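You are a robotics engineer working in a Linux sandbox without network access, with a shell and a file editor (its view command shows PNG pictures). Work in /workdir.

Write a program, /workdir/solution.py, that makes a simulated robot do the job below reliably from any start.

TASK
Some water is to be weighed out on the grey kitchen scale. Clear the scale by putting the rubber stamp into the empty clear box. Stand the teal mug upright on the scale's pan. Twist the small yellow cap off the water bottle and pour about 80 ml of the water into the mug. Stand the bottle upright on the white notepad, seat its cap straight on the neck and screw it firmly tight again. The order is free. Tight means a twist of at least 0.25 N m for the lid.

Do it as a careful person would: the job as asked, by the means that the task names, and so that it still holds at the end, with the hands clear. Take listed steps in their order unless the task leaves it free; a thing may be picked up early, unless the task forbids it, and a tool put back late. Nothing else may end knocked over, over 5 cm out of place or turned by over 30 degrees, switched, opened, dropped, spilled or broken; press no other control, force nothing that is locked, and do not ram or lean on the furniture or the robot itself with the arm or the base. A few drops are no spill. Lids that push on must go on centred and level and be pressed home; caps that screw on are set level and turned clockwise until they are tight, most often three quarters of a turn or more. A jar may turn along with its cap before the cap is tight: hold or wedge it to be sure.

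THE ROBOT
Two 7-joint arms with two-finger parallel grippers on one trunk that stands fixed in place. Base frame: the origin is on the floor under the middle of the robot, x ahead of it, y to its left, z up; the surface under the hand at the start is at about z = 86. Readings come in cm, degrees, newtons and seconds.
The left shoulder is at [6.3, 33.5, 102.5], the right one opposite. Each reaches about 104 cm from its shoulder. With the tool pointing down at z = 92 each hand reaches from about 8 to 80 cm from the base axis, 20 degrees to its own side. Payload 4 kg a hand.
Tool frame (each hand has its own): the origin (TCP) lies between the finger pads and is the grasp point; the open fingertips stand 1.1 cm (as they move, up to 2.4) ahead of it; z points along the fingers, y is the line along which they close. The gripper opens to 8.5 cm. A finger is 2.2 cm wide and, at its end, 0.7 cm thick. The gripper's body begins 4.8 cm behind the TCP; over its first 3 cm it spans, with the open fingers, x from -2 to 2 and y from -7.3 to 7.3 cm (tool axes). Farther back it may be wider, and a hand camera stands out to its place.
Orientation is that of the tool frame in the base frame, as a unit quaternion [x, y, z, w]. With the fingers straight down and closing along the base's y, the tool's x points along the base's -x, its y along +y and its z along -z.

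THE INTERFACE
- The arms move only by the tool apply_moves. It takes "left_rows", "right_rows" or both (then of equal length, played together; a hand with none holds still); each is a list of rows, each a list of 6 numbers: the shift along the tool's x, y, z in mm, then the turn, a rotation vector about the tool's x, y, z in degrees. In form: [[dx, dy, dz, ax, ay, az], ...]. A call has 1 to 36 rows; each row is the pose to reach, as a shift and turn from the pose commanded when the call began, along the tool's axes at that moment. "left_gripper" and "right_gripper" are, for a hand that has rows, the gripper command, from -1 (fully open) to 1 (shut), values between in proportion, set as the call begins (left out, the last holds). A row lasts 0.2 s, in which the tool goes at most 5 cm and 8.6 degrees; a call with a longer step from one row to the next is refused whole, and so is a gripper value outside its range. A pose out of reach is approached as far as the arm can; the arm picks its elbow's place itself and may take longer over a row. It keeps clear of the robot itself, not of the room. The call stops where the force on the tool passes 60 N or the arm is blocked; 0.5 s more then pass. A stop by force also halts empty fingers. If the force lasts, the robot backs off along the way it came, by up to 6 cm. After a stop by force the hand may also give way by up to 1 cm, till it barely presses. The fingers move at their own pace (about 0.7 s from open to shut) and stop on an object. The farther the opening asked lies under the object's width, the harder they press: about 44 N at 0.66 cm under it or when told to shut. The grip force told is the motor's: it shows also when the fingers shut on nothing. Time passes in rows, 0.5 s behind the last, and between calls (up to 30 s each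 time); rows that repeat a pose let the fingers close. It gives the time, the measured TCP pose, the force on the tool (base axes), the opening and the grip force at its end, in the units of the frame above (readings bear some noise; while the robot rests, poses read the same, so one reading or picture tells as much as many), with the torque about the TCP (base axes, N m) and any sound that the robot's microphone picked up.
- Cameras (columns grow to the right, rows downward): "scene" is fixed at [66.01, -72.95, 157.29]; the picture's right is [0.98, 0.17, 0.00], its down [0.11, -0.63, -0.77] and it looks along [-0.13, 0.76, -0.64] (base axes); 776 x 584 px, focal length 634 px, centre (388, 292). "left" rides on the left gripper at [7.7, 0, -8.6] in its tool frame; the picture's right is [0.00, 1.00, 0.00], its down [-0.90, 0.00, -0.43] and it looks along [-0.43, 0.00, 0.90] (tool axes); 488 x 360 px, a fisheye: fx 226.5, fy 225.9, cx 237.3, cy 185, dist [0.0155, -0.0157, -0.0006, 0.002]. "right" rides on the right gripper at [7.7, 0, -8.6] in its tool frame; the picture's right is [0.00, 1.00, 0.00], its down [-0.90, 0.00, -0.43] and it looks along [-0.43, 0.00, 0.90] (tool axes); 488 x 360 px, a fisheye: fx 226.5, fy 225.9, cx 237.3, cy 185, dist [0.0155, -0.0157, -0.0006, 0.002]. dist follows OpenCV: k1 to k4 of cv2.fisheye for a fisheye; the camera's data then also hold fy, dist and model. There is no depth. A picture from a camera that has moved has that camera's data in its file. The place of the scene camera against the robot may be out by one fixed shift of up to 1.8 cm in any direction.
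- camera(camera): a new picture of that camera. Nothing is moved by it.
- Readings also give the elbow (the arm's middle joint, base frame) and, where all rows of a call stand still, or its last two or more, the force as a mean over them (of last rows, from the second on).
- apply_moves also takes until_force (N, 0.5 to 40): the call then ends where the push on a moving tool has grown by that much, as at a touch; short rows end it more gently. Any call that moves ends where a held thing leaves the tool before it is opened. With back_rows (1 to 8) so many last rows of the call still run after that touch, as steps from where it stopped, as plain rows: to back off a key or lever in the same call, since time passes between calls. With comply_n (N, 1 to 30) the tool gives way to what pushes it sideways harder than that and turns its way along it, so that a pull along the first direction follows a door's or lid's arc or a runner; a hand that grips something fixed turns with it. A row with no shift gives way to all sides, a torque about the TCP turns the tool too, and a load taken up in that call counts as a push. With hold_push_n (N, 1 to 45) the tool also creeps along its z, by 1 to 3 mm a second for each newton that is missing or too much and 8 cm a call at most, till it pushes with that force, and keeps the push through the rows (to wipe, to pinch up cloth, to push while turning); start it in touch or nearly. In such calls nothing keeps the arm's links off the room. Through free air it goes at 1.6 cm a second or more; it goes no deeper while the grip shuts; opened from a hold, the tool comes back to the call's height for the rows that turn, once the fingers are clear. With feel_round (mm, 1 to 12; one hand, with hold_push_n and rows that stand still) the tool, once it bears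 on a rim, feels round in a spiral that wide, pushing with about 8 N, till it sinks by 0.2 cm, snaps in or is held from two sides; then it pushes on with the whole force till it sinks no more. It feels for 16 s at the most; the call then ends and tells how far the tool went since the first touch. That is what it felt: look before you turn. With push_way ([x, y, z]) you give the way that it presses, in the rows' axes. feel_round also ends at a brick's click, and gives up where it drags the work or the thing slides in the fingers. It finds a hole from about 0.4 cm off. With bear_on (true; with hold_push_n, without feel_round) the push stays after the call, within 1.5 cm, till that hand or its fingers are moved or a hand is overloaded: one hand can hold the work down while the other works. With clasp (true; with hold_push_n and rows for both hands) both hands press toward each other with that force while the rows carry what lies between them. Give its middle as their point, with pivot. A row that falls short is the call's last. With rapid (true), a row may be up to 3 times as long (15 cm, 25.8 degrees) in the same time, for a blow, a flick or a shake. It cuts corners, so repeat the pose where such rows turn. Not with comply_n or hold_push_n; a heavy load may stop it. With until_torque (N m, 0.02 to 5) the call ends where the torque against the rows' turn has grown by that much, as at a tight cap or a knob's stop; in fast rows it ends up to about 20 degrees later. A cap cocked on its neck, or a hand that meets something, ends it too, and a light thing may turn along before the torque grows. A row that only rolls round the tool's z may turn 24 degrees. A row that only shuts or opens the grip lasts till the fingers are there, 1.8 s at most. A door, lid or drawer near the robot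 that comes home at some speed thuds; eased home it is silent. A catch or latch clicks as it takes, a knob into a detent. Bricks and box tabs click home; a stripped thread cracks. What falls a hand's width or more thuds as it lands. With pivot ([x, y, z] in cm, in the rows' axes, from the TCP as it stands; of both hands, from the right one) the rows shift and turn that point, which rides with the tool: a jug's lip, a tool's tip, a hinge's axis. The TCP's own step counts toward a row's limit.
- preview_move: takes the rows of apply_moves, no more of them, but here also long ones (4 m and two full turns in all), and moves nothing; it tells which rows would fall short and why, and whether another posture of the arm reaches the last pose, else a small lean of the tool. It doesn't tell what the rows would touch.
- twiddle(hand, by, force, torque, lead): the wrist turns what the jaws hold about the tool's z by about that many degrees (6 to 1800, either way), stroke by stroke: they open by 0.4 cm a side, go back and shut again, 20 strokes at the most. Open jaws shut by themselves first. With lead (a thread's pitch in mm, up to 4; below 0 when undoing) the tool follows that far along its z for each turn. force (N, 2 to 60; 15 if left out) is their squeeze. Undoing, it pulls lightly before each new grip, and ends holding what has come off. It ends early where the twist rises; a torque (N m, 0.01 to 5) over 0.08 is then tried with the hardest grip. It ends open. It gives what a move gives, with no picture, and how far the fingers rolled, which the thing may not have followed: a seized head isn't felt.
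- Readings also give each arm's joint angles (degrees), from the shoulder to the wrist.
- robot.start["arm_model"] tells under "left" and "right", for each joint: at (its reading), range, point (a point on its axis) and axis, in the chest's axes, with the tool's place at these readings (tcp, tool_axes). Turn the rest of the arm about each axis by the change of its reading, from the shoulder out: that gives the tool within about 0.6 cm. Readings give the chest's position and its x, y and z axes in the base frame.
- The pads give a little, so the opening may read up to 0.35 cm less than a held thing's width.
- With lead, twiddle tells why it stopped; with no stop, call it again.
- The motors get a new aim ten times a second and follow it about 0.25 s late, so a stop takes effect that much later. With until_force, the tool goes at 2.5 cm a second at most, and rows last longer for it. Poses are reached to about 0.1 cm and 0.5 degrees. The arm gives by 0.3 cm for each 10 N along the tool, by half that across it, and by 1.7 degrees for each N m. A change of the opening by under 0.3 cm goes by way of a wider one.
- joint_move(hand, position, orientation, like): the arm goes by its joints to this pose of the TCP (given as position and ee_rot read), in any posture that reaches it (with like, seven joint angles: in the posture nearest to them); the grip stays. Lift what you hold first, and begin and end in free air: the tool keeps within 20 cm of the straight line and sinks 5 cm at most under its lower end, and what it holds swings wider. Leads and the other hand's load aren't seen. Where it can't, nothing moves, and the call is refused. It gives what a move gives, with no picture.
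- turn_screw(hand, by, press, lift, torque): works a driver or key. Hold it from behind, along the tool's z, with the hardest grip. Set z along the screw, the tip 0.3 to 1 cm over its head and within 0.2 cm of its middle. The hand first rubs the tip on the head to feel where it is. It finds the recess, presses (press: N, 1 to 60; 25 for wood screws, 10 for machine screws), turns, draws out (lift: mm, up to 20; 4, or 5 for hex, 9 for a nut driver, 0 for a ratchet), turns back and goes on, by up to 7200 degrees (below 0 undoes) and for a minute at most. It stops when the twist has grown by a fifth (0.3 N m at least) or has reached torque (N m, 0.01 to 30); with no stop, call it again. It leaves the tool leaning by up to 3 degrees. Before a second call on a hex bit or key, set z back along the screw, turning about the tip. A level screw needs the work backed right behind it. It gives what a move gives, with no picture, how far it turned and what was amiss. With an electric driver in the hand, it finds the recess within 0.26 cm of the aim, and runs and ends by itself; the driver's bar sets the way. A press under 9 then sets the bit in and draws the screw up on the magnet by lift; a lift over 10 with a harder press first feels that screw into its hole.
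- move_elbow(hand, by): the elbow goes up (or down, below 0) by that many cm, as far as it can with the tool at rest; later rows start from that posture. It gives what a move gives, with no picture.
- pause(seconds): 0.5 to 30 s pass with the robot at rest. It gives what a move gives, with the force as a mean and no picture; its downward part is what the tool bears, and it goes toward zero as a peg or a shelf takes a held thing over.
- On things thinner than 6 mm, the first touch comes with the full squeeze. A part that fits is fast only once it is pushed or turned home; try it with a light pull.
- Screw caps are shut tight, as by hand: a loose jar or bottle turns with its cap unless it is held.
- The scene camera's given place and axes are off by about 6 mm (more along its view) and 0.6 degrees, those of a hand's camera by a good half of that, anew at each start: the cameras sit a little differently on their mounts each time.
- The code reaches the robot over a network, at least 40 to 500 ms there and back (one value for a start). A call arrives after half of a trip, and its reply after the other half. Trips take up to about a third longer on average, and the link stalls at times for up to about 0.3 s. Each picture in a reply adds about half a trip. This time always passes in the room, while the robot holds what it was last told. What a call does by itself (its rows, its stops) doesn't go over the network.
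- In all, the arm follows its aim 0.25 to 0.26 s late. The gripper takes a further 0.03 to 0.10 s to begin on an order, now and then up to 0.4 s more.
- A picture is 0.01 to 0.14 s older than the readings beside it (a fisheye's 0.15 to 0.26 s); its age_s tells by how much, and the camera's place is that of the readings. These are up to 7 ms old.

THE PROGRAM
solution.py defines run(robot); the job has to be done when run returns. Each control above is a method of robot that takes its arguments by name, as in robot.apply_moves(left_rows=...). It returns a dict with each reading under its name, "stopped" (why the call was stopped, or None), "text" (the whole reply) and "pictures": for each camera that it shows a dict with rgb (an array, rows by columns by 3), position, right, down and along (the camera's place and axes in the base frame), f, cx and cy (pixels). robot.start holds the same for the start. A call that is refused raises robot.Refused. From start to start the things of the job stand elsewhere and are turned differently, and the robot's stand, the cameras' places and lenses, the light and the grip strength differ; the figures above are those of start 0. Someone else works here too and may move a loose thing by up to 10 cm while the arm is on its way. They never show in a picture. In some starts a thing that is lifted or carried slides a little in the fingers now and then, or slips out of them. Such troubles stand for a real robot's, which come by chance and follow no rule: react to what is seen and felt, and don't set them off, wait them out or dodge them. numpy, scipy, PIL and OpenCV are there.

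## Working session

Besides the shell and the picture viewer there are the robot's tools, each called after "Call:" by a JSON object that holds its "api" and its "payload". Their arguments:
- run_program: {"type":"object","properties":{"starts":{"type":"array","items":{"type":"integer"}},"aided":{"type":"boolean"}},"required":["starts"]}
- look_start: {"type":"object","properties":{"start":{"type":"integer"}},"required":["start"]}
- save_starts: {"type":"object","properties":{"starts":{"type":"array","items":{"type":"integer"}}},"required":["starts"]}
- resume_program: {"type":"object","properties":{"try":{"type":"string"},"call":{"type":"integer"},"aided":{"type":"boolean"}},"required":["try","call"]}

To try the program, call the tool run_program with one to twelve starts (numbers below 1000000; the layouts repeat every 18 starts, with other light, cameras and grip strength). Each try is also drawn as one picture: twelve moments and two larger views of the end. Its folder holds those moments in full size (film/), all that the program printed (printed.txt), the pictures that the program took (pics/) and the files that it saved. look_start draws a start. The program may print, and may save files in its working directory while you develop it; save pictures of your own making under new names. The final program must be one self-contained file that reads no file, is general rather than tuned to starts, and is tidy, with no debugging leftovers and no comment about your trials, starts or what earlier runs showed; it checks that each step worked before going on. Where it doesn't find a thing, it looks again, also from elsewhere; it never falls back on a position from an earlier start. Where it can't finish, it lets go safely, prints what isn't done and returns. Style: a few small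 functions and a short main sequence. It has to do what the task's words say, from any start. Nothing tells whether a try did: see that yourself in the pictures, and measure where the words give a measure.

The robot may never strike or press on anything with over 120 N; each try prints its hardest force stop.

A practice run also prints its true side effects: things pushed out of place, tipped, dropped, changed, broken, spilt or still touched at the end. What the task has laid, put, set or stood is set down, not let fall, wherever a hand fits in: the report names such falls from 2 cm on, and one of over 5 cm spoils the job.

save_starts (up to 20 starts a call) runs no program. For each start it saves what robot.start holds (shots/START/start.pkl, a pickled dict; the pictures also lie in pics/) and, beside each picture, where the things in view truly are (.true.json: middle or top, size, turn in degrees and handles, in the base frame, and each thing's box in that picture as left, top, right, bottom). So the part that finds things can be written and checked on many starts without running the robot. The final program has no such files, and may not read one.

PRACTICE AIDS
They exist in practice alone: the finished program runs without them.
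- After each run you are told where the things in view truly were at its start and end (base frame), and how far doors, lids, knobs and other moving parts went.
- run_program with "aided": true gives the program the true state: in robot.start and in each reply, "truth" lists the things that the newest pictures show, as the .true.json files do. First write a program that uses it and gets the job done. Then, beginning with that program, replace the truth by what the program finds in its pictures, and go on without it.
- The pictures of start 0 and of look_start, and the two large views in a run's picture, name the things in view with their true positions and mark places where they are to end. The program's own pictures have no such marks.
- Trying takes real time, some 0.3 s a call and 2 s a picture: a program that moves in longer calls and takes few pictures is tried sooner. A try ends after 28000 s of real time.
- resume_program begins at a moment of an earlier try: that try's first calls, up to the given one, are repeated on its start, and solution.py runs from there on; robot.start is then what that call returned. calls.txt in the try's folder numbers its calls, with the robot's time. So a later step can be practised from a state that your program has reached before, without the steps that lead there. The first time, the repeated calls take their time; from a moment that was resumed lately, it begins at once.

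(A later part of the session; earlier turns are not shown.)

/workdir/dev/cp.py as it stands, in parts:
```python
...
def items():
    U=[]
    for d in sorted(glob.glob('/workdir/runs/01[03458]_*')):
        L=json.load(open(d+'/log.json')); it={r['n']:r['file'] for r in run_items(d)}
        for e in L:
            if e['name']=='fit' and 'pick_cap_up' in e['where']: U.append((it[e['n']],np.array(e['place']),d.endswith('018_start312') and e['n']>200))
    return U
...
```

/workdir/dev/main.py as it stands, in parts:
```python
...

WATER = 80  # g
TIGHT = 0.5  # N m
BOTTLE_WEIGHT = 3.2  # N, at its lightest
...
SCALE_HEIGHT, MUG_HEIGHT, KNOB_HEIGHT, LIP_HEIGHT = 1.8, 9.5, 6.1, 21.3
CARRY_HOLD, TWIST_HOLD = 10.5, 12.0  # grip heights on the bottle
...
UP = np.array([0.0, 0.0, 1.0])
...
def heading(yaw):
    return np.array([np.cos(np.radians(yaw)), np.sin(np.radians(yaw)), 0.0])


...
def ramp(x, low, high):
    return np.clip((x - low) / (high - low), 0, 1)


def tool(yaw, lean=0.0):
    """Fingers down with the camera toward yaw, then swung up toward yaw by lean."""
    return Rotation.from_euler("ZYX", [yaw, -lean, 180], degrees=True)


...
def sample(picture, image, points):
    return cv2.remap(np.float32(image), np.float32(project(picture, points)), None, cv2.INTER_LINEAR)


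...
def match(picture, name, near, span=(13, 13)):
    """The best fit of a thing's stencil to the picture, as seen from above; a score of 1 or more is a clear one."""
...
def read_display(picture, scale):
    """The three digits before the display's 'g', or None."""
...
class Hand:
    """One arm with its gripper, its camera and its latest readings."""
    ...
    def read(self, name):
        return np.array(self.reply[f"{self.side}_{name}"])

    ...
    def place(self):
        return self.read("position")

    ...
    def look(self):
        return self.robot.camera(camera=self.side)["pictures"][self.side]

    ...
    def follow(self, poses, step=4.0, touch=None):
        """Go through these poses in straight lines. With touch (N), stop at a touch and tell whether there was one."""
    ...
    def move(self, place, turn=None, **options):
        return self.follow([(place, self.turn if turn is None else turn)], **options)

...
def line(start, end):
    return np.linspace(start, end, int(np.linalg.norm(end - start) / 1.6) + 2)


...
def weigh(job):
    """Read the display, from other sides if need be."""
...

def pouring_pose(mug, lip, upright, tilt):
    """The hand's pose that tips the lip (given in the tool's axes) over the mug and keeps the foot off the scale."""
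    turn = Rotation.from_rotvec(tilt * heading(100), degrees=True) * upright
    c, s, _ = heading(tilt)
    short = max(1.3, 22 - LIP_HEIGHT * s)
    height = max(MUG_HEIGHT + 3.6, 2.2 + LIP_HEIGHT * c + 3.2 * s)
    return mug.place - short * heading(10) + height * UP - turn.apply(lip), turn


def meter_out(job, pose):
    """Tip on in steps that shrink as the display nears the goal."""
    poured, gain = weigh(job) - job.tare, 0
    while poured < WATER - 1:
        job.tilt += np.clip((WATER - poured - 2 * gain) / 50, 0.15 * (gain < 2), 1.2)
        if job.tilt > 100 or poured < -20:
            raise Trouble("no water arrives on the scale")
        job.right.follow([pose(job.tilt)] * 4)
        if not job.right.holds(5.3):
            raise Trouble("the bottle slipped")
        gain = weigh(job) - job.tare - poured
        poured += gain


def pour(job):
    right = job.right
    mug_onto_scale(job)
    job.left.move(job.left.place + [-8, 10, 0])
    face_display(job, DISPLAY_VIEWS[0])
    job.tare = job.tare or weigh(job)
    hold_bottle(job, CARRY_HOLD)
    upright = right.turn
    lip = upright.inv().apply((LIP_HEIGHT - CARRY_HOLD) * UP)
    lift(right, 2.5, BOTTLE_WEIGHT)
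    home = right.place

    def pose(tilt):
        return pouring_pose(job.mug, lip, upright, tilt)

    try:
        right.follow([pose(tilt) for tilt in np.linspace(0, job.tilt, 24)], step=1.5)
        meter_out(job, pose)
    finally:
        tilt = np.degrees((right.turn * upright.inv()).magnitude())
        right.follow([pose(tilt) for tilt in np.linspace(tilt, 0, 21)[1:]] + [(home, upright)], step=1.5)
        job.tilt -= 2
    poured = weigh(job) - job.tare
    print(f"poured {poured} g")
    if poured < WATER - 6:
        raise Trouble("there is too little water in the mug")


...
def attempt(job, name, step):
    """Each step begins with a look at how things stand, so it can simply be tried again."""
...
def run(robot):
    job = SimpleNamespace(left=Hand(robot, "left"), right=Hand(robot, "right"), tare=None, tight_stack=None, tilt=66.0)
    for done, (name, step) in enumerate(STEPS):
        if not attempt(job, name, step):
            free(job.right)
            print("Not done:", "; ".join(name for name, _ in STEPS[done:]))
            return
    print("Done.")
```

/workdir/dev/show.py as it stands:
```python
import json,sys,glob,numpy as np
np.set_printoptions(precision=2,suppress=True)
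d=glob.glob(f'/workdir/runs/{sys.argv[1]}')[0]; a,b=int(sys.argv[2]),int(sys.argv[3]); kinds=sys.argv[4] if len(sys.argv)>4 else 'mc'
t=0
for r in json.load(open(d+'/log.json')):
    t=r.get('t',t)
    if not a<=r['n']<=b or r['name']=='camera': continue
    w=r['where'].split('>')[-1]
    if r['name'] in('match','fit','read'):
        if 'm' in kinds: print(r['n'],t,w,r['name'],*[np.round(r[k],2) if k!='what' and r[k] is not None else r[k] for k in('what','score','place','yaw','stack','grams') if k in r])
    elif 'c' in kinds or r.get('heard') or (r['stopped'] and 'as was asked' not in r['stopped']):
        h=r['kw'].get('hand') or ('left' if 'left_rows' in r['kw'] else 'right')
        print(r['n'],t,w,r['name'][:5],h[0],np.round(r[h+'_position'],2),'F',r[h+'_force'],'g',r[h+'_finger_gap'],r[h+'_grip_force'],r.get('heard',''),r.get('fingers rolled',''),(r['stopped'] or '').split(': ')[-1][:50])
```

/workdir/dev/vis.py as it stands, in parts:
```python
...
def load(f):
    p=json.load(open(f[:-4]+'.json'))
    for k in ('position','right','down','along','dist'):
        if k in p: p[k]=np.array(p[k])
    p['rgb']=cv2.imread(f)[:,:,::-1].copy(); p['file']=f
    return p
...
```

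View /workdir/pics/d335b.png

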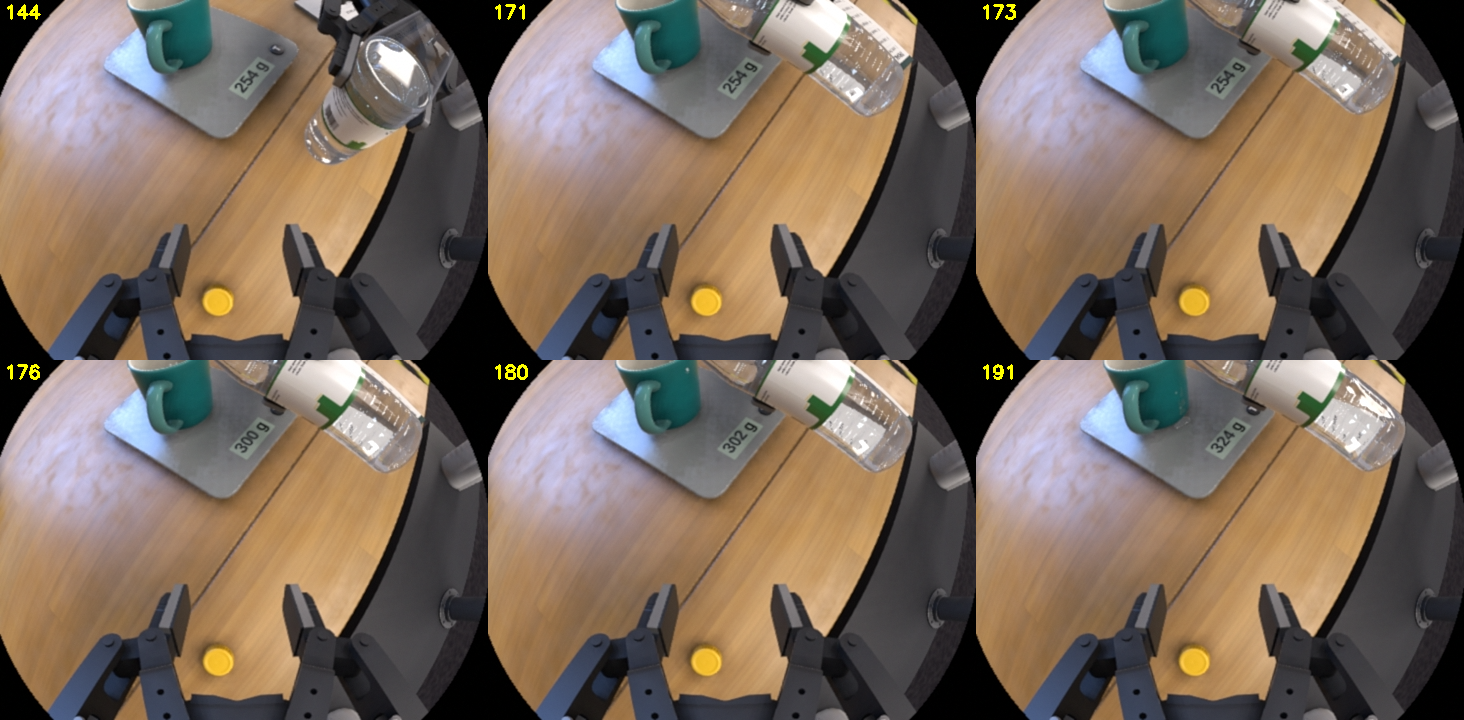

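```bash
cd /workdir && cat > dev/seq.py <<'E'
import glob,os,json,cv2,numpy as np,sys,re
sys.path.insert(0,'/workdir/dev')
import main as M
from types import SimpleNamespace
for d in sorted(sum((glob.glob(f'/workdir/runs/{a}*') for a in sys.argv[1:]),[])):
    s=int(re.findall(r'start(\d+)',d)[0])
    pics=sorted(p for p in glob.glob(d+'/pics/*left.png') if not os.path.basename(p).startswith('000'))
    js=[json.load(open(p[:-4]+'.json')) for p in pics]
    P=np.array([j['position'] for j in js])
    if not len(P): continue
    n=[(np.linalg.norm(P-p,axis=1)<0.3).sum() for p in P]
    k=int(np.argmax(n))
    if n[k]<6: continue
    idx=np.where(np.linalg.norm(P-P[k],axis=1)<0.3)[0]
    out=[];cands=[(x,y) for x in (54,59) for y in (1,6,11,-4,16)]+[(x+dx,y+dy) for x in (54,59) for y in (1,6,11) for dx in (-1,0,1) for dy in (-1,1)]
    for i in idx:
        pic={a:(np.array(v) if isinstance(v,list) else v) for a,v in js[i].items()}
        pic['rgb']=cv2.imread(pics[i])[...,::-1]
        g=None
        for x,y in cands:
            g=M.read_display(pic,SimpleNamespace(place=np.array([x,y,86.]),yaw=0))
            if g is not None: cands=[(x,y)]+cands; break
        out.append(g)
    first=next((i for i,g in enumerate(out) if g!=out[0]),len(out))
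    print(f"{os.path.basename(d)}: {out[0]}x{first}",*out[first:])
E
python3 dev/seq.py 036 037; cat dev/shim.py; cat dev/t_recap.py
```

```text
036_start323: 300x11 301 312 322 335 346 353 360 368 373 373 371 373 379 381
036_start324: 300x11 302 313 323 336 347 356 364 369 370 367 369 374 378 380 383
036_start325: 300x11 302 315 327 338 347 359 367 369 370 372 373 377 381 378
036_start326: 300x11 305 316 327 339 350 360 366 370 371 368 372 374 379 382
036_start327: 300x12 313 324 334 345 354 362 369 373 369 372 376 380 381
036_start328: 300x11 301 314 324 335 345 355 364 368 370 371 373 369 375 380 381
036_start329: 300x11 301 313 326 336 347 357 362 367 373 371 371 372 373 379 381
036_start330: Nonex27
036_start331: 300x11 301 310 320 330 341 353 363 367 369 373 375 375 377 378 380 379
036_start332: 300x11 301 311 322 333 344 353 360 368 370 370 371 373 374 378 382 382
036_start333: 300x12 303 316 329 341 350 358 365 370 371 373 374 375 378 382 378
036_start334: Nonex27
037_start335: 254x11 300 300 302 310 315 316 318 324 329 326 328 329 333 334
037_start336: 300x12 308 319 332 344 351 362 369 373 375 376 377 378 378 380 379
037_start337: 300x11 301 313 325 336 346 354 362 368 373 374 376 377 374 375 379 382
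037_start338: 300x11 307 319 331 343 352 360 366 370 374 371 371 372 374 377 379 380
037_start339: 300x11 303 318 327 337 351 359 363 360 363 372 378 378 380 381
037_start340: 300x12 303 314 325 338 350 359 366 372 375 376 377 378 380 377
037_start341: 300x11 301 309 322 333 345 356 363 365 367 372 377 379 376
037_start342: 300x12 306 318 330 341 350 358 365 370 374 377 376 375 376 377 378 381 385
037_start343: 300x11 304 315 327 338 346 355 365 371 373 371 371 374 378 380 383
037_start344: 300x11 303 313 327 339 350 357 364 368 366 367 372 374 376 377 379 380
037_start345: 300x11 305 316 327 338 348 358 364 369 374 378 379 376
037_start346: 300x11 304 315 327 338 348 355 362 370 368 369 371 375 381 382


# ---- practice-only logging
import json as _json, time as _time, traceback as _tb
_LOG = []; _N = [0]; _T = {}; _run = run; _match = match; _rd = read_display; _fo = fit_outline
def _where():
    return ">".join(f.name for f in _tb.extract_stack() if f.name in globals() and f.name not in ("run", "attempt", "_where", "match", "sight", "read_display", "fit_outline") and not f.name.startswith("_"))
class _Spy:
    def __init__(s, r): s.r = r; s.start = r.start; s.Refused = r.Refused
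    def __getattr__(s, name):
        def f(**kw):
            t0 = _time.time(); r = getattr(s.r, name)(**kw); _N[0] += 1
            _LOG.append(dict(n=_N[0], name=name, where=_where(), real=_time.time() - t0, kw={k: (len(v) if k.endswith("rows") else v) for k, v in kw.items()}, **{k: v for k, v in r.items() if k not in ("pictures", "text")}))
            return r
        return f
def match(p, name, near, span=(13, 13)):
    r = _match(p, name, near, span); _LOG.append(dict(n=_N[0], name="match", where=_where(), what=name, near=near, score=float(r.score), place=r.place, yaw=r.yaw)); return r
def read_display(p, s):
    r = _rd(p, s); _LOG.append(dict(n=_N[0], name="read", where=_where(), grams=r)); return r
def fit_outline(p, o, c, place, **k):
    r = _fo(p, o, c, place, **k); _LOG.append(dict(n=_N[0], name="fit", where=_where(), near=place, place=r, stack=float((o[9] + o[27]) / (o[0] + o[18])))); return r
def run(robot):
    try: _run(_Spy(robot))
    finally: _json.dump(_LOG, open("log.json", "w"), default=lambda a: a.tolist())
def _run(robot):
    job = SimpleNamespace(left=Hand(robot, "left"), right=Hand(robot, "right"), tight_stack=0.7, cap_spot=np.array([44.85, 27, 86.]), bottle_spot=np.array([43.3, 6, 86.]), neck_error=np.array([-.6, .35, -.4]))
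    print(attempt(job, "cap", recap))
```

```bash
cd /workdir && cat > dev/drops.py <<'E'
import glob,os,json,cv2,numpy as np,sys,re
tiles=[]
for d in sorted(sum((glob.glob(f'/workdir/runs/{a}*') for a in sys.argv[1:]),[])):
    pics=sorted(p for p in glob.glob(d+'/pics/*left.png') if not os.path.basename(p).startswith('000'))
    js=[json.load(open(p[:-4]+'.json')) for p in pics]
    P=np.array([j['position'] for j in js])
    n=[(np.linalg.norm(P-p,axis=1)<0.3).sum() for p in P]
    k=int(np.argmax(n)); idx=np.where(np.linalg.norm(P-P[k],axis=1)<0.3)[0]
    im=cv2.resize(cv2.imread(pics[idx[-1]])[0:120,110:290],None,fx=2,fy=2,interpolation=cv2.INTER_CUBIC)
    cv2.putText(im,os.path.basename(d)[:12],(4,232),0,0.5,(0,255,255),2); tiles.append(im)
while len(tiles)%4: tiles.append(0*tiles[0])
cv2.imwrite('/workdir/pics/drops.png',np.vstack([np.hstack(tiles[i:i+4]) for i in range(0,len(tiles),4)]))
E
python3 dev/drops.py 037
```

```text
(no output)
```

View /workdir/pics/drops.png

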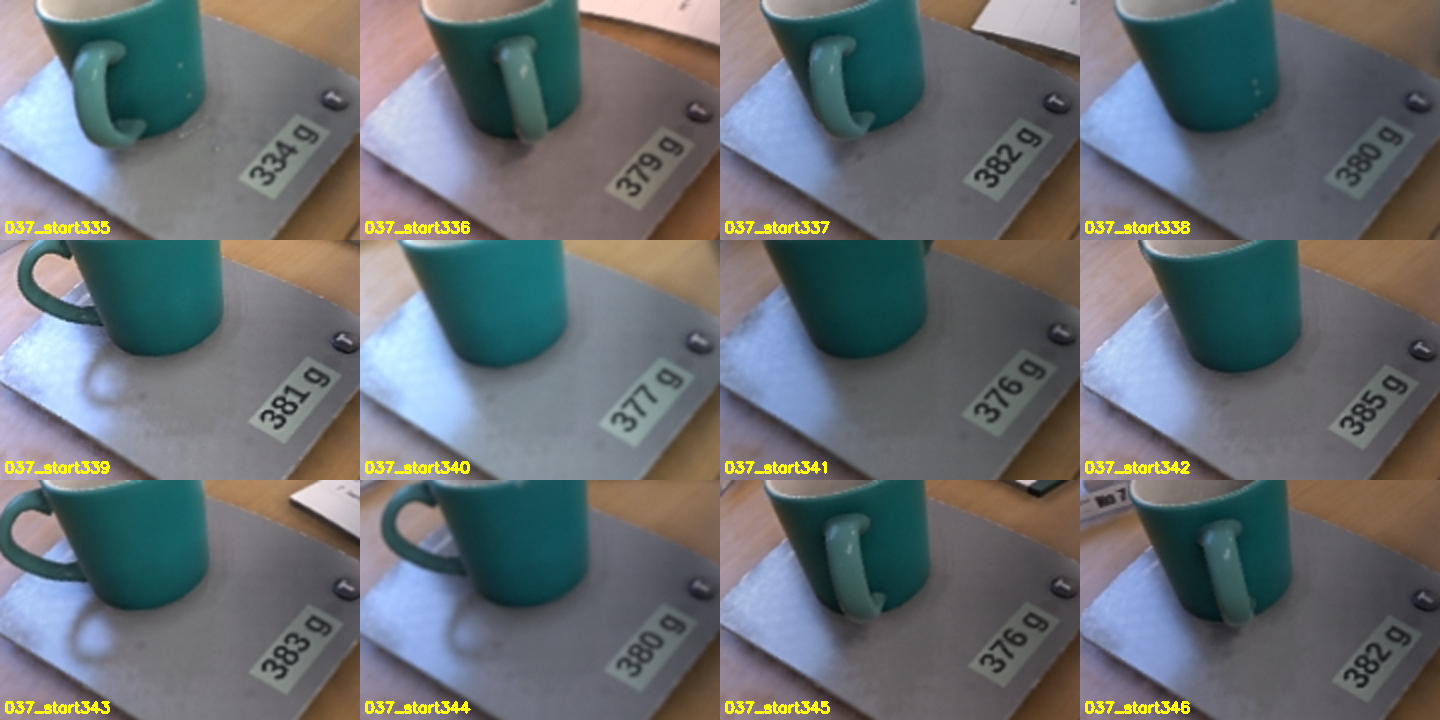

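```bash
cd /workdir && python3 dev/drops.py 036; python3 - <<'E'
import glob,os,json,cv2,numpy as np,sys,re
sys.path.insert(0,'/workdir/dev')
import main as M
true={335:(54.3,8.4),336:(58.8,12.1),337:(54.9,2.8),338:(56.6,0),339:(62.2,1.3),340:(56.8,4.4),341:(60.9,4.1),342:(62.5,10.7),343:(62.5,7.2),344:(61.4,6.2),345:(59.7,7.7),346:(60,2.1)}
for s,t in true.items():
    d=f'runs/037_start{s}'
    pics=sorted(p for p in glob.glob(d+'/pics/*left.png') if not os.path.basename(p).startswith('000'))
    js=[json.load(open(p[:-4]+'.json')) for p in pics]
    P=np.array([j['position'] for j in js])
    n=[(np.linalg.norm(P-p,axis=1)<0.3).sum() for p in P]
    k=int(np.argmax(n)); i=np.where(np.linalg.norm(P-P[k],axis=1)<0.3)[0][0]-1
    pic={a:(np.array(v) if isinstance(v,list) else v) for a,v in js[i].items()}
    pic['rgb']=cv2.imread(pics[i])[...,::-1]
    m=M.match(pic,'mug',np.array([*t,87.8]))
    print(s,np.round(m.place,2),np.round(m.place[:2]-t,2),round(float(m.score),2))
E
sed -n '112,128p' runs/037_start335/calls.txt | tr '\n' ';'; python3 dev/show.py 036_start324 112 132 | cut -c1-200
```

```text
335 [54.6  7.5 87.8] [ 0.3 -0.9] 2.13
336 [59.7  11.05 87.8 ] [ 0.9  -1.05] 1.9
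337 [55.95  1.6  87.8 ] [ 1.05 -1.2 ] 2.02
338 [56.3  2.1 87.8] [-0.3  2.1] 2.01
339 [61.15 -0.35 87.8 ] [-1.05 -1.65] 1.66
340 [55.75  5.75 87.8 ] [-1.05  1.35] 1.46
341 [60.9  5.6 87.8] [0.  1.5] 1.11
342 [60.4 10.7 87.8] [-2.1  0. ] 1.68
343 [61.75  5.55 87.8 ] [-0.75 -1.65] 1.3
344 [59.75  4.4  87.8 ] [-1.65 -1.8 ] 1.52
345 [60.9  6.5 87.8] [ 1.2 -1.2] 1.91
346 [61.2  0.9 87.8] [ 1.2 -1.2] 1.82
112 214.4 s camera;113 216.2 s apply_moves;114 216.5 s camera;115 217.1 s camera;116 218.9 s apply_moves;117 221.2 s apply_moves;118 221.4 s camera;119 222.9 s apply_moves;120 224.2 s apply_moves;121 225.2 s apply_moves;122 225.5 s camera;123 226.7 s apply_moves;124 228.6 s apply_moves;125 229.8 s apply_moves;126 235.8 s apply_moves;127 236.1 s camera;128 237.8 s apply_moves;112 190.9 lay_cap_down apply l [40.7  32.2  88.33] F [0.9, 0.4, 0.8] g 3.11 44.7   the force on the tool changed by as much as was as
113 191.9 lay_cap_down apply l [40.7  32.2  88.33] F [-0.2, 0.0, 0.3] g 5.61 0.0   
114 193.3 lay_cap_down apply l [40.67 32.22 96.37] F [0.0, 0.2, 0.0] g 5.61 0.2   
115 195.1 lay_cap_down apply l [ 40.69  32.24 117.15] F [-0.3, 0.8, 0.1] g 5.61 0.0   
116 195.1 see_neck fit [40.81 11.71 85.97] 0.2
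117 197.2 survey joint l [ 52.05  21.99 127.98] F [0.0, -0.5, -0.5] g 5.61 0.0   
118 197.2 survey match scale 1.49 [59.9 11.2 86. ] 0
119 197.2 mug_onto_scale match mug 1.09 [62.15 11.35 87.8 ] 0
120 199.2 mug_onto_scale apply l [ 53.6   19.13 115.9 ] F [-0.9, 0.2, 0.2] g 5.61 0.1   
121 199.2 confirm match scale 1.32 [59.9  10.85 86.  ] 0
122 199.2 confirm match mug 1.35 [62.15 11.   87.8 ] 0
123 201.1 pour apply l [ 45.71  29.18 115.78] F [1.1, 0.1, -0.1] g 5.61 0.0   
124 203.2 face_display apply l [43.23 25.89 97.89] F [0.1, 0.0, 0.1] g 5.61 0.0   
125 203.2 weigh read 300
126 204.5 hold_bottle apply r [40.75 11.22 98.04] F [0.0, 1.1, 0.9] g 5.97 42.4   the force on the tool changed by as much as was as
127 205.5 hold_bottle apply r [40.85 11.22 98.03] F [0.5, -0.8, 0.0] g 8.53 0.1   
128 206.3 hold_bottle apply r [40.84 11.21 99.48] F [0.2, -0.5, 0.0] g 8.53 0.0   
129 206.3 see_neck fit [40.84 11.08 86.11] 0.27
130 207.2 hold_bottle apply r [40.81 11.09 96.56] F [-0.4, 0.3, 0.3] g 8.53 0.0   
131 208.9 shut_on apply r [40.78 11.07 96.57] F [-0.6, -0.6, -0.3] g 5.98 42.8   
132 209.9 carry apply r [40.82 11.11 99.07] F [0.1, 0.3, -3.2] g 5.98 43.6   
```

View /workdir/pics/drops.png

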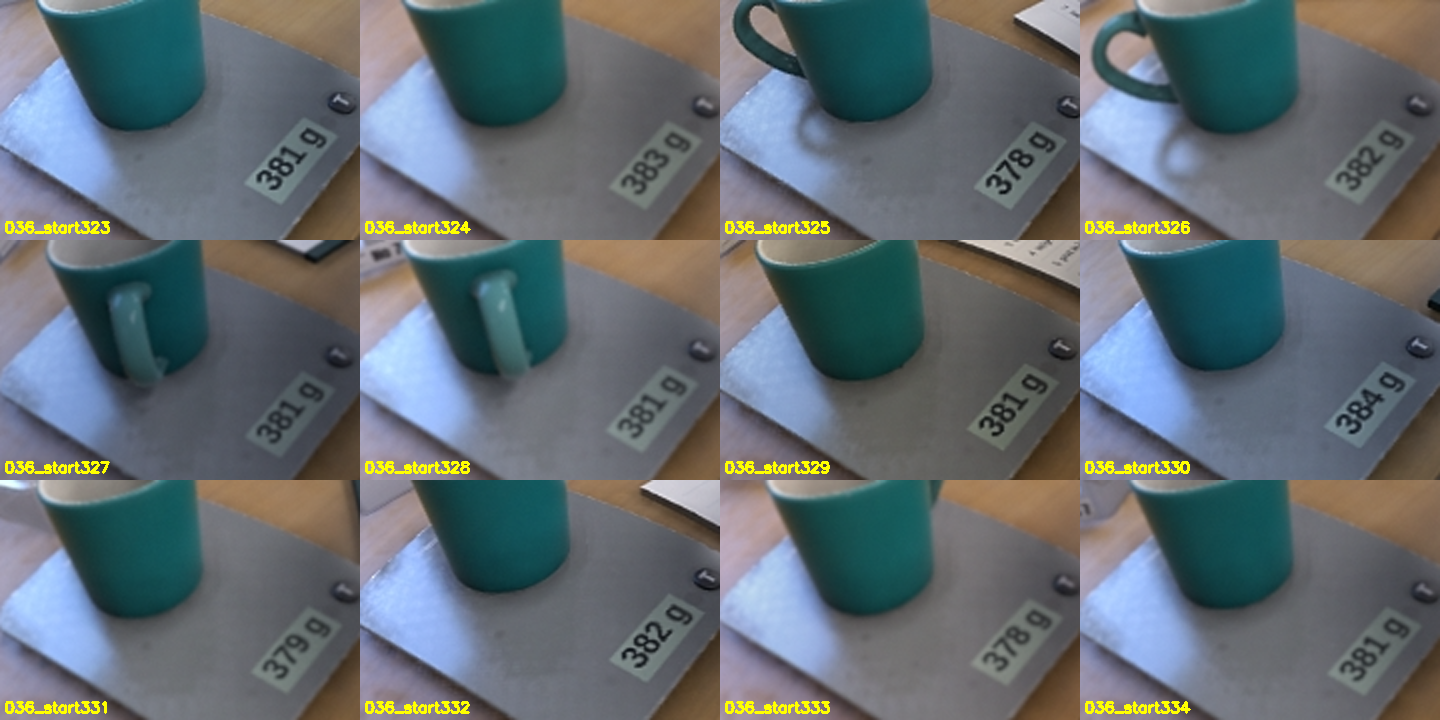

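```bash
cd /workdir && cp dev/main.py dev/main_037.py && cat > dev/t_stream.py <<'E'
def _run(robot):
    left, right = Hand(robot, "left"), Hand(robot, "right")
    mug = SimpleNamespace(place=np.array([54.6, 7.5, 87.8]))
    print([t for t in robot.start.get("truth", []) if "mug" in t["name"] or "bottle" in t["name"]])
    left.move(np.array([52, 26, 96.]), tool(-80, 55))
    left.move(np.array([52, 17, 91.]), tool(-80, 72))
    upright = right.turn
    lip = upright.inv().apply((LIP_HEIGHT - CARRY_HOLD) * UP)
    pose = lambda tilt: pouring_pose(mug, lip, upright, tilt)
    right.follow([pose(t) for t in np.linspace(0, 66, 24)], step=1.5)
    left.look()
    right.follow([pose(t) for t in np.linspace(66, 76.8, 24)], step=1.5)
    for t in [78, 79.2, 79.5, 79.8, 81, 82.2, 83.4, 84.6, 85.8, 86.4, 86.6, 86.8]:
        right.follow([pose(t)] * 4)
        r = robot.camera(camera="left")
    print([t for t in r.get("truth", []) if "mug" in t["name"] or "bottle" in t["name"]])
    for a, b in (86.8, 78), (78, 66), (66, 50):
        right.follow([pose(t) for t in np.linspace(a, b, 4)[1:]], step=1.5)
        left.look()
E
cat dev/main.py dev/shim.py dev/t_stream.py > solution.py
```

```text
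(no output)
```

Call:
{"api": "resume_program", "payload": {"try": "037_start335", "call": 125, "aided": true}}

```text
start 335: the program ran to its end; ended at 276 s after 35 calls; force stops 0; side effects: water tipped; water is still touched; picture: runs/038_start335/film.png
truly, at the start (base frame, cm): rubber stamp middle [61.9, 4.9, 91.7], turned 96.0 degrees; plastic box middle [80.4, -13.9, 89.3], turned -34.0 degrees; mug middle [30.3, 30.2, 90.7], turned -147.0 degrees; kitchen scale pan top [55.8, 6.0, 87.8], turned -90.0 degrees; water bottle middle [39.9, -34.3, 96.6], turned 9.0 degrees; notepad middle [37.4, -17.2, 86.4], turned 74.0 degrees; lid middle [39.9, -34.3, 107.0], turned 9.0 degrees; kitchen scale tare button middle [45.4, 0.5, 87.9], slid to -0.0 (shut 0.0, open 0.2); kitchen scale middle [54.0, 6.0, 86.9], turned -90.0 degrees
truly, at the end (base frame, cm): rubber stamp middle [80.2, -13.3, 90.3], turned 91.0 degrees; plastic box middle [80.4, -13.9, 89.3], turned -34.0 degrees; mug middle [54.3, 8.4, 92.5], turned 122.0 degrees; kitchen scale pan top [55.8, 6.0, 87.8], turned -90.0 degrees; water bottle middle [40.8, 5.2, 99.2], turned 32.0 degrees; notepad middle [37.4, -17.2, 86.4], turned 74.0 degrees; kitchen scale middle [54.0, 6.0, 86.9], turned -90.0 degrees; kitchen scale tare button middle [45.4, 0.5, 87.9], slid to -0.0 (shut 0.0, open 0.2); lid middle [34.6, 27.8, 86.6], turned 144.0 degrees; pen pot middle [74.5, 51.0, 90.9], turned -90.0 degrees
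truly, parts that move: kitchen scale tare button slides from 0 (shut) to 2 (open) mm: -0 at the start, -0 to -0 on the way, -0 at the end; spray trigger turns from 0 (shut) to 17 (open) degrees: -0 at the start, -0 to -0 on the way, -0 at the end
[{'name': 'mug', 'centre': [54.3, 8.4, 92.5], 'size': [11.6, 7.8, 9.5], 'yaw': 122.0, 'tilt': 0, 'foot_top_z': [87.8, 97.3], 'handles': [[51.4, 12.9, 93.3]]}, {'name': 'water bottle', 'centre': [34.2, 6.7, 99.0], 'size': [6.4, 6.4, 21.3], 'yaw': 25.0, 'tilt': 1, 'foot_top_z': [88.3, 109.7]}]
[{'name': 'mug', 'centre': [54.3, 8.4, 92.5], 'size': [11.6, 7.8, 9.5], 'yaw': 122.0, 'tilt': 0, 'foot_top_z': [87.8, 97.3], 'handles': [[51.4, 12.9, 93.3]]}, {'name': 'water bottle', 'centre': [42.7, 5.7, 100.3], 'size': [6.4, 6.4, 21.3], 'yaw': 87.0, 'tilt': 86, 'foot_top_z': [95.7, 104.9]}]
```

```bash
cd /workdir && cat > dev/stream.py <<'E'
import glob,sys,cv2,numpy as np,json
sys.path.insert(0,'/workdir/dev')
import main as M
d=sys.argv[1]; mug=np.array([float(sys.argv[2]),float(sys.argv[3]),97.3])
ps=sorted(glob.glob(f'/workdir/runs/{d}/pics/*left.png'))[-16:]
tiles=[]
for p in ps:
    pic={a:(np.array(v) if isinstance(v,list) else v) for a,v in json.load(open(p[:-4]+'.json')).items()}
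    r,c=np.mgrid[-170:90,-250:130][...,None]*0.04
    pts=mug+c*M.heading(10)-r*M.UP
    t=np.uint8(M.sample(pic,cv2.imread(p),pts)); cv2.putText(t,p[-12:-9],(4,18),0,0.6,(0,255,255),2)
    for k in range(-4,5): cv2.line(t,(250+25*k,176),(250+25*k,182 if k else 190),(0,0,255),1)
    tiles.append(t)
while len(tiles)%4: tiles.append(0*tiles[0])
cv2.imwrite('/workdir/pics/stream.png',np.vstack([np.hstack(tiles[i:i+4]) for i in range(0,len(tiles),4)]))
E
python3 dev/stream.py 038_start335 55.3 6.8
```

```text
(no output)
```

View /workdir/pics/stream.png

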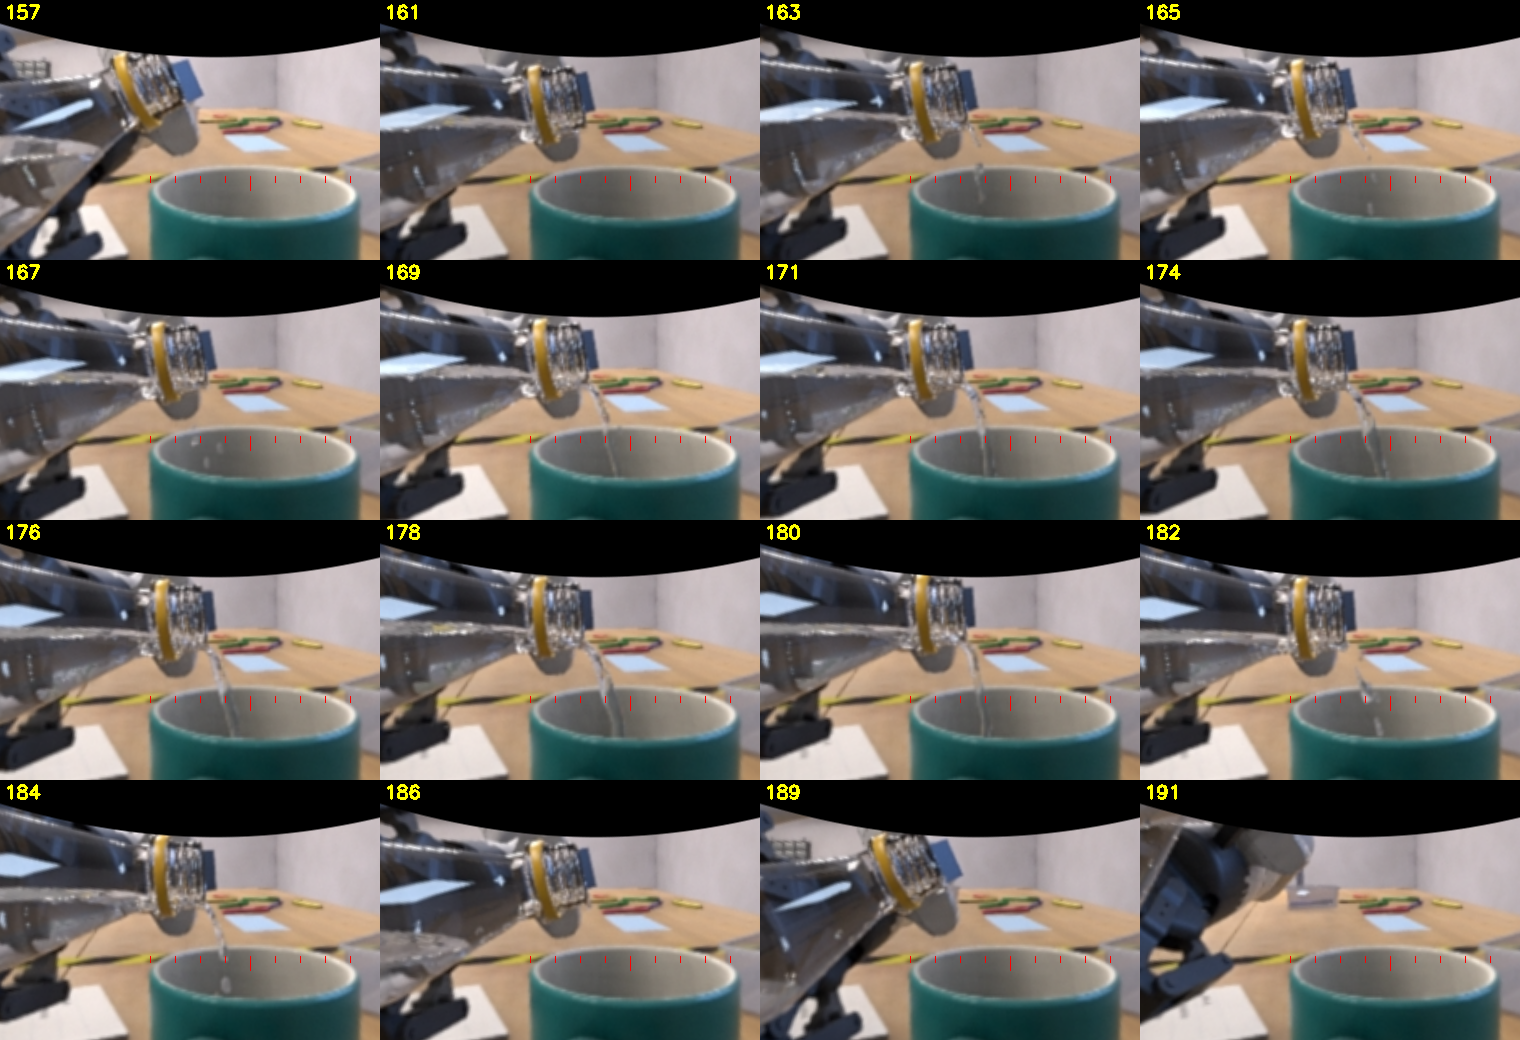

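```bash
cd /workdir && python3 - <<'E'
p='dev/main.py'
s=open(p).read()
def rep(old,new):
    global s
    assert s.count(old)==1,old
    s=s.replace(old,new)
rep('''def pouring_pose(''','''def weigh_water(job):
    """Update the amount poured and give its gain. Until water flows, a jump too big for the first drops is tare."""
    grams, before = weigh(job), job.poured
    if not before and abs(grams - job.tare) > FIRST_DROPS:
        job.tare = grams
    job.poured = grams - job.tare
    return job.poured - before


def pouring_pose(''')
rep('''WATER = 80  # g
''','''WATER, FIRST_DROPS = 80, 8  # g
''')
rep('''    short = max(1.3, 22 - LIP_HEIGHT * s)
''','''    short = max(0.4, 22 - LIP_HEIGHT * s - ramp(tilt, 70, 80))
''')
rep('''    """Tip on in steps that shrink as the display nears the goal."""
    poured, gain = weigh(job) - job.tare, 0
    while poured < WATER - 1:
        job.tilt += np.clip((WATER - poured - 2 * gain) / 50, 0.15 * (gain < 2), 1.2)
        if job.tilt > 100 or poured < -20:
''','''    """Tip on gently until water flows, then in steps that shrink as the display nears the goal."""
    gain = weigh_water(job)
    while job.poured < WATER - 1:
        job.tilt += np.clip((WATER - job.poured - 2 * gain) / 50, 0.15 * (gain < 2), 1.2 if job.poured else 0.4)
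        if job.tilt > 100 or job.poured < -20:
''')
rep('''        gain = weigh(job) - job.tare - poured
        poured += gain
''','''        gain = weigh_water(job)
''')
rep('''    job.tare = job.tare or weigh(job)
''','''    weigh_water(job)
''')
rep('''    poured = weigh(job) - job.tare
    print(f"poured {poured} g")
    if poured < WATER - 6:
''','''    weigh_water(job)
    print(f"poured {job.poured} g into the mug of {job.tare} g")
    if job.poured < WATER - 6:
''')
rep('''    job = SimpleNamespace(left=Hand(robot, "left"), right=Hand(robot, "right"), tare=None, tight_stack=None, tilt=66.0)
''','''    job = SimpleNamespace(left=Hand(robot, "left"), right=Hand(robot, "right"),
                          tight_stack=None, tare=0, poured=0, tilt=70.0)
''')
open(p,'w').write(s)
E
cat > dev/t_pour.py <<'E'
def _run(robot):
    job = SimpleNamespace(left=Hand(robot, "left"), right=Hand(robot, "right"), tare=0, poured=0, tilt=70.0)
    print(attempt(job, "pour", pour), job.tilt)
    print([e["grams"] for e in _LOG if e["name"] == "read"])
E
cat dev/main.py dev/shim.py dev/t_pour.py > solution.py
```

```text
(no output)
```

Call:
{"api": "resume_program", "payload": {"try": "037_start335", "call": 116}}

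```text
start 335: the program ran to its end; ended at 324 s after 92 calls; force stops 0; side effects: water is still touched; picture: runs/039_start335/film.png
truly, at the start (base frame, cm): rubber stamp middle [61.9, 4.9, 91.7], turned 96.0 degrees; plastic box middle [80.4, -13.9, 89.3], turned -34.0 degrees; mug middle [30.3, 30.2, 90.7], turned -147.0 degrees; kitchen scale pan top [55.8, 6.0, 87.8], turned -90.0 degrees; water bottle middle [39.9, -34.3, 96.6], turned 9.0 degrees; notepad middle [37.4, -17.2, 86.4], turned 74.0 degrees; lid middle [39.9, -34.3, 107.0], turned 9.0 degrees; kitchen scale tare button middle [45.4, 0.5, 87.9], slid to -0.0 (shut 0.0, open 0.2); kitchen scale middle [54.0, 6.0, 86.9], turned -90.0 degrees
truly, at the end (base frame, cm): rubber stamp middle [80.2, -13.3, 90.3], turned 91.0 degrees; plastic box middle [80.4, -13.9, 89.3], turned -34.0 degrees; mug middle [54.3, 8.4, 92.5], turned 122.0 degrees; kitchen scale pan top [55.8, 6.0, 87.8], turned -90.0 degrees; water bottle middle [34.2, 6.8, 99.2], turned 24.0 degrees; notepad middle [37.4, -17.2, 86.4], turned 74.0 degrees; lid middle [34.6, 27.8, 86.6], turned 144.0 degrees; kitchen scale tare button middle [45.4, 0.5, 87.9], slid to -0.0 (shut 0.0, open 0.2); kitchen scale middle [54.0, 6.0, 86.9], turned -90.0 degrees
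truly, parts that move: kitchen scale tare button slides from 0 (shut) to 2 (open) mm: -0 at the start, -0 to -0 on the way, -0 at the end; spray trigger turns from 0 (shut) to 17 (open) degrees: -0 at the start, -0 to -0 on the way, -0 at the end
poured 80 g into the mug of 300 g
True 80.57000000000014
[254, 254, 254, 254, 254, 254, 254, 254, 254, 254, 254, 254, 254, 254, 254, 254, 254, 254, 254, 254, 254, 300, 302, 314, 328, 339, 348, 355, 363, 368, 369, 371, 374, 378, 374, 375, 377, 379, 380]
```

```bash
cd /workdir && awk '{ if (length($0) > 120) print FILENAME": "FNR": "length($0) }' dev/main.py; cp dev/main.py solution.py; cp dev/main.py dev/main_040.py; sed -n '/^DISPLAY_VIEWS/,/^STEPS/p' solution.py
```

```text
DISPLAY_VIEWS = [((-8, 14, 10), -55, 35), ((-3, 18, 12), -80, 40), ((4, 16, 8), -100, 45)]


def face_display(job, view):
    offset, yaw, lean = view
    job.left.move(on_scale(job.scale, -8.6, 1) + offset, tool(yaw, lean))


def weigh(job):
    """Read the display, from other sides if need be."""
    for view in [None] + DISPLAY_VIEWS:
        if view:
            face_display(job, view)
        grams = read_display(job.left.look(), job.scale)
        if grams is not None:
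            return grams
    raise Trouble("the display cannot be read")


def weigh_water(job):
    """Update the amount poured and give its gain. Until water flows, a jump too big for the first drops is tare."""
    grams, before = weigh(job), job.poured
    if not before and abs(grams - job.tare) > FIRST_DROPS:
        job.tare = grams
    job.poured = grams - job.tare
    return job.poured - before


def pouring_pose(mug, lip, upright, tilt):
    """The hand's pose that tips the lip (given in the tool's axes) over the mug and keeps the foot off the scale."""
    turn = Rotation.from_rotvec(tilt * heading(100), degrees=True) * upright
    c, s, _ = heading(tilt)
    short = max(0.4, 22 - LIP_HEIGHT * s - ramp(tilt, 70, 80))
    height = max(MUG_HEIGHT + 3.6, 2.2 + LIP_HEIGHT * c + 3.2 * s)
    return mug.place - short * heading(10) + height * UP - turn.apply(lip), turn


def meter_out(job, pose):
    """Tip on gently until water flows, then in steps that shrink as the display nears the goal."""
    gain = weigh_water(job)
    while job.poured < WATER - 1:
        job.tilt += np.clip((WATER - job.poured - 2 * gain) / 50, 0.15 * (gain < 2), 1.2 if job.poured else 0.4)
        if job.tilt > 100 or job.poured < -20:
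            raise Trouble("no water arrives on the scale")
        job.right.follow([pose(job.tilt)] * 4)
        if not job.right.holds(5.3):
            raise Trouble("the bottle slipped")
        gain = weigh_water(job)


def pour(job):
    right = job.right
    mug_onto_scale(job)
    job.left.move(job.left.place + [-8, 10, 0])
    face_display(job, DISPLAY_VIEWS[0])
    weigh_water(job)
    hold_bottle(job, CARRY_HOLD)
    upright = right.turn
    lip = upright.inv().apply((LIP_HEIGHT - CARRY_HOLD) * UP)
    lift(right, 2.5, BOTTLE_WEIGHT)
    home = right.place

    def pose(tilt):
        return pouring_pose(job.mug, lip, upright, tilt)

    try:
        right.follow([pose(tilt) for tilt in np.linspace(0, job.tilt, 24)], step=1.5)
        meter_out(job, pose)
    finally:
        tilt = np.degrees((right.turn * upright.inv()).magnitude())
        right.follow([pose(tilt) for tilt in np.linspace(tilt, 0, 21)[1:]] + [(home, upright)], step=1.5)
        job.tilt -= 2
    weigh_water(job)
    print(f"poured {job.poured} g into the mug of {job.tare} g")
    if job.poured < WATER - 6:
        raise Trouble("there is too little water in the mug")


# ---------------------------------------------------------------- the job

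STEPS = [
```

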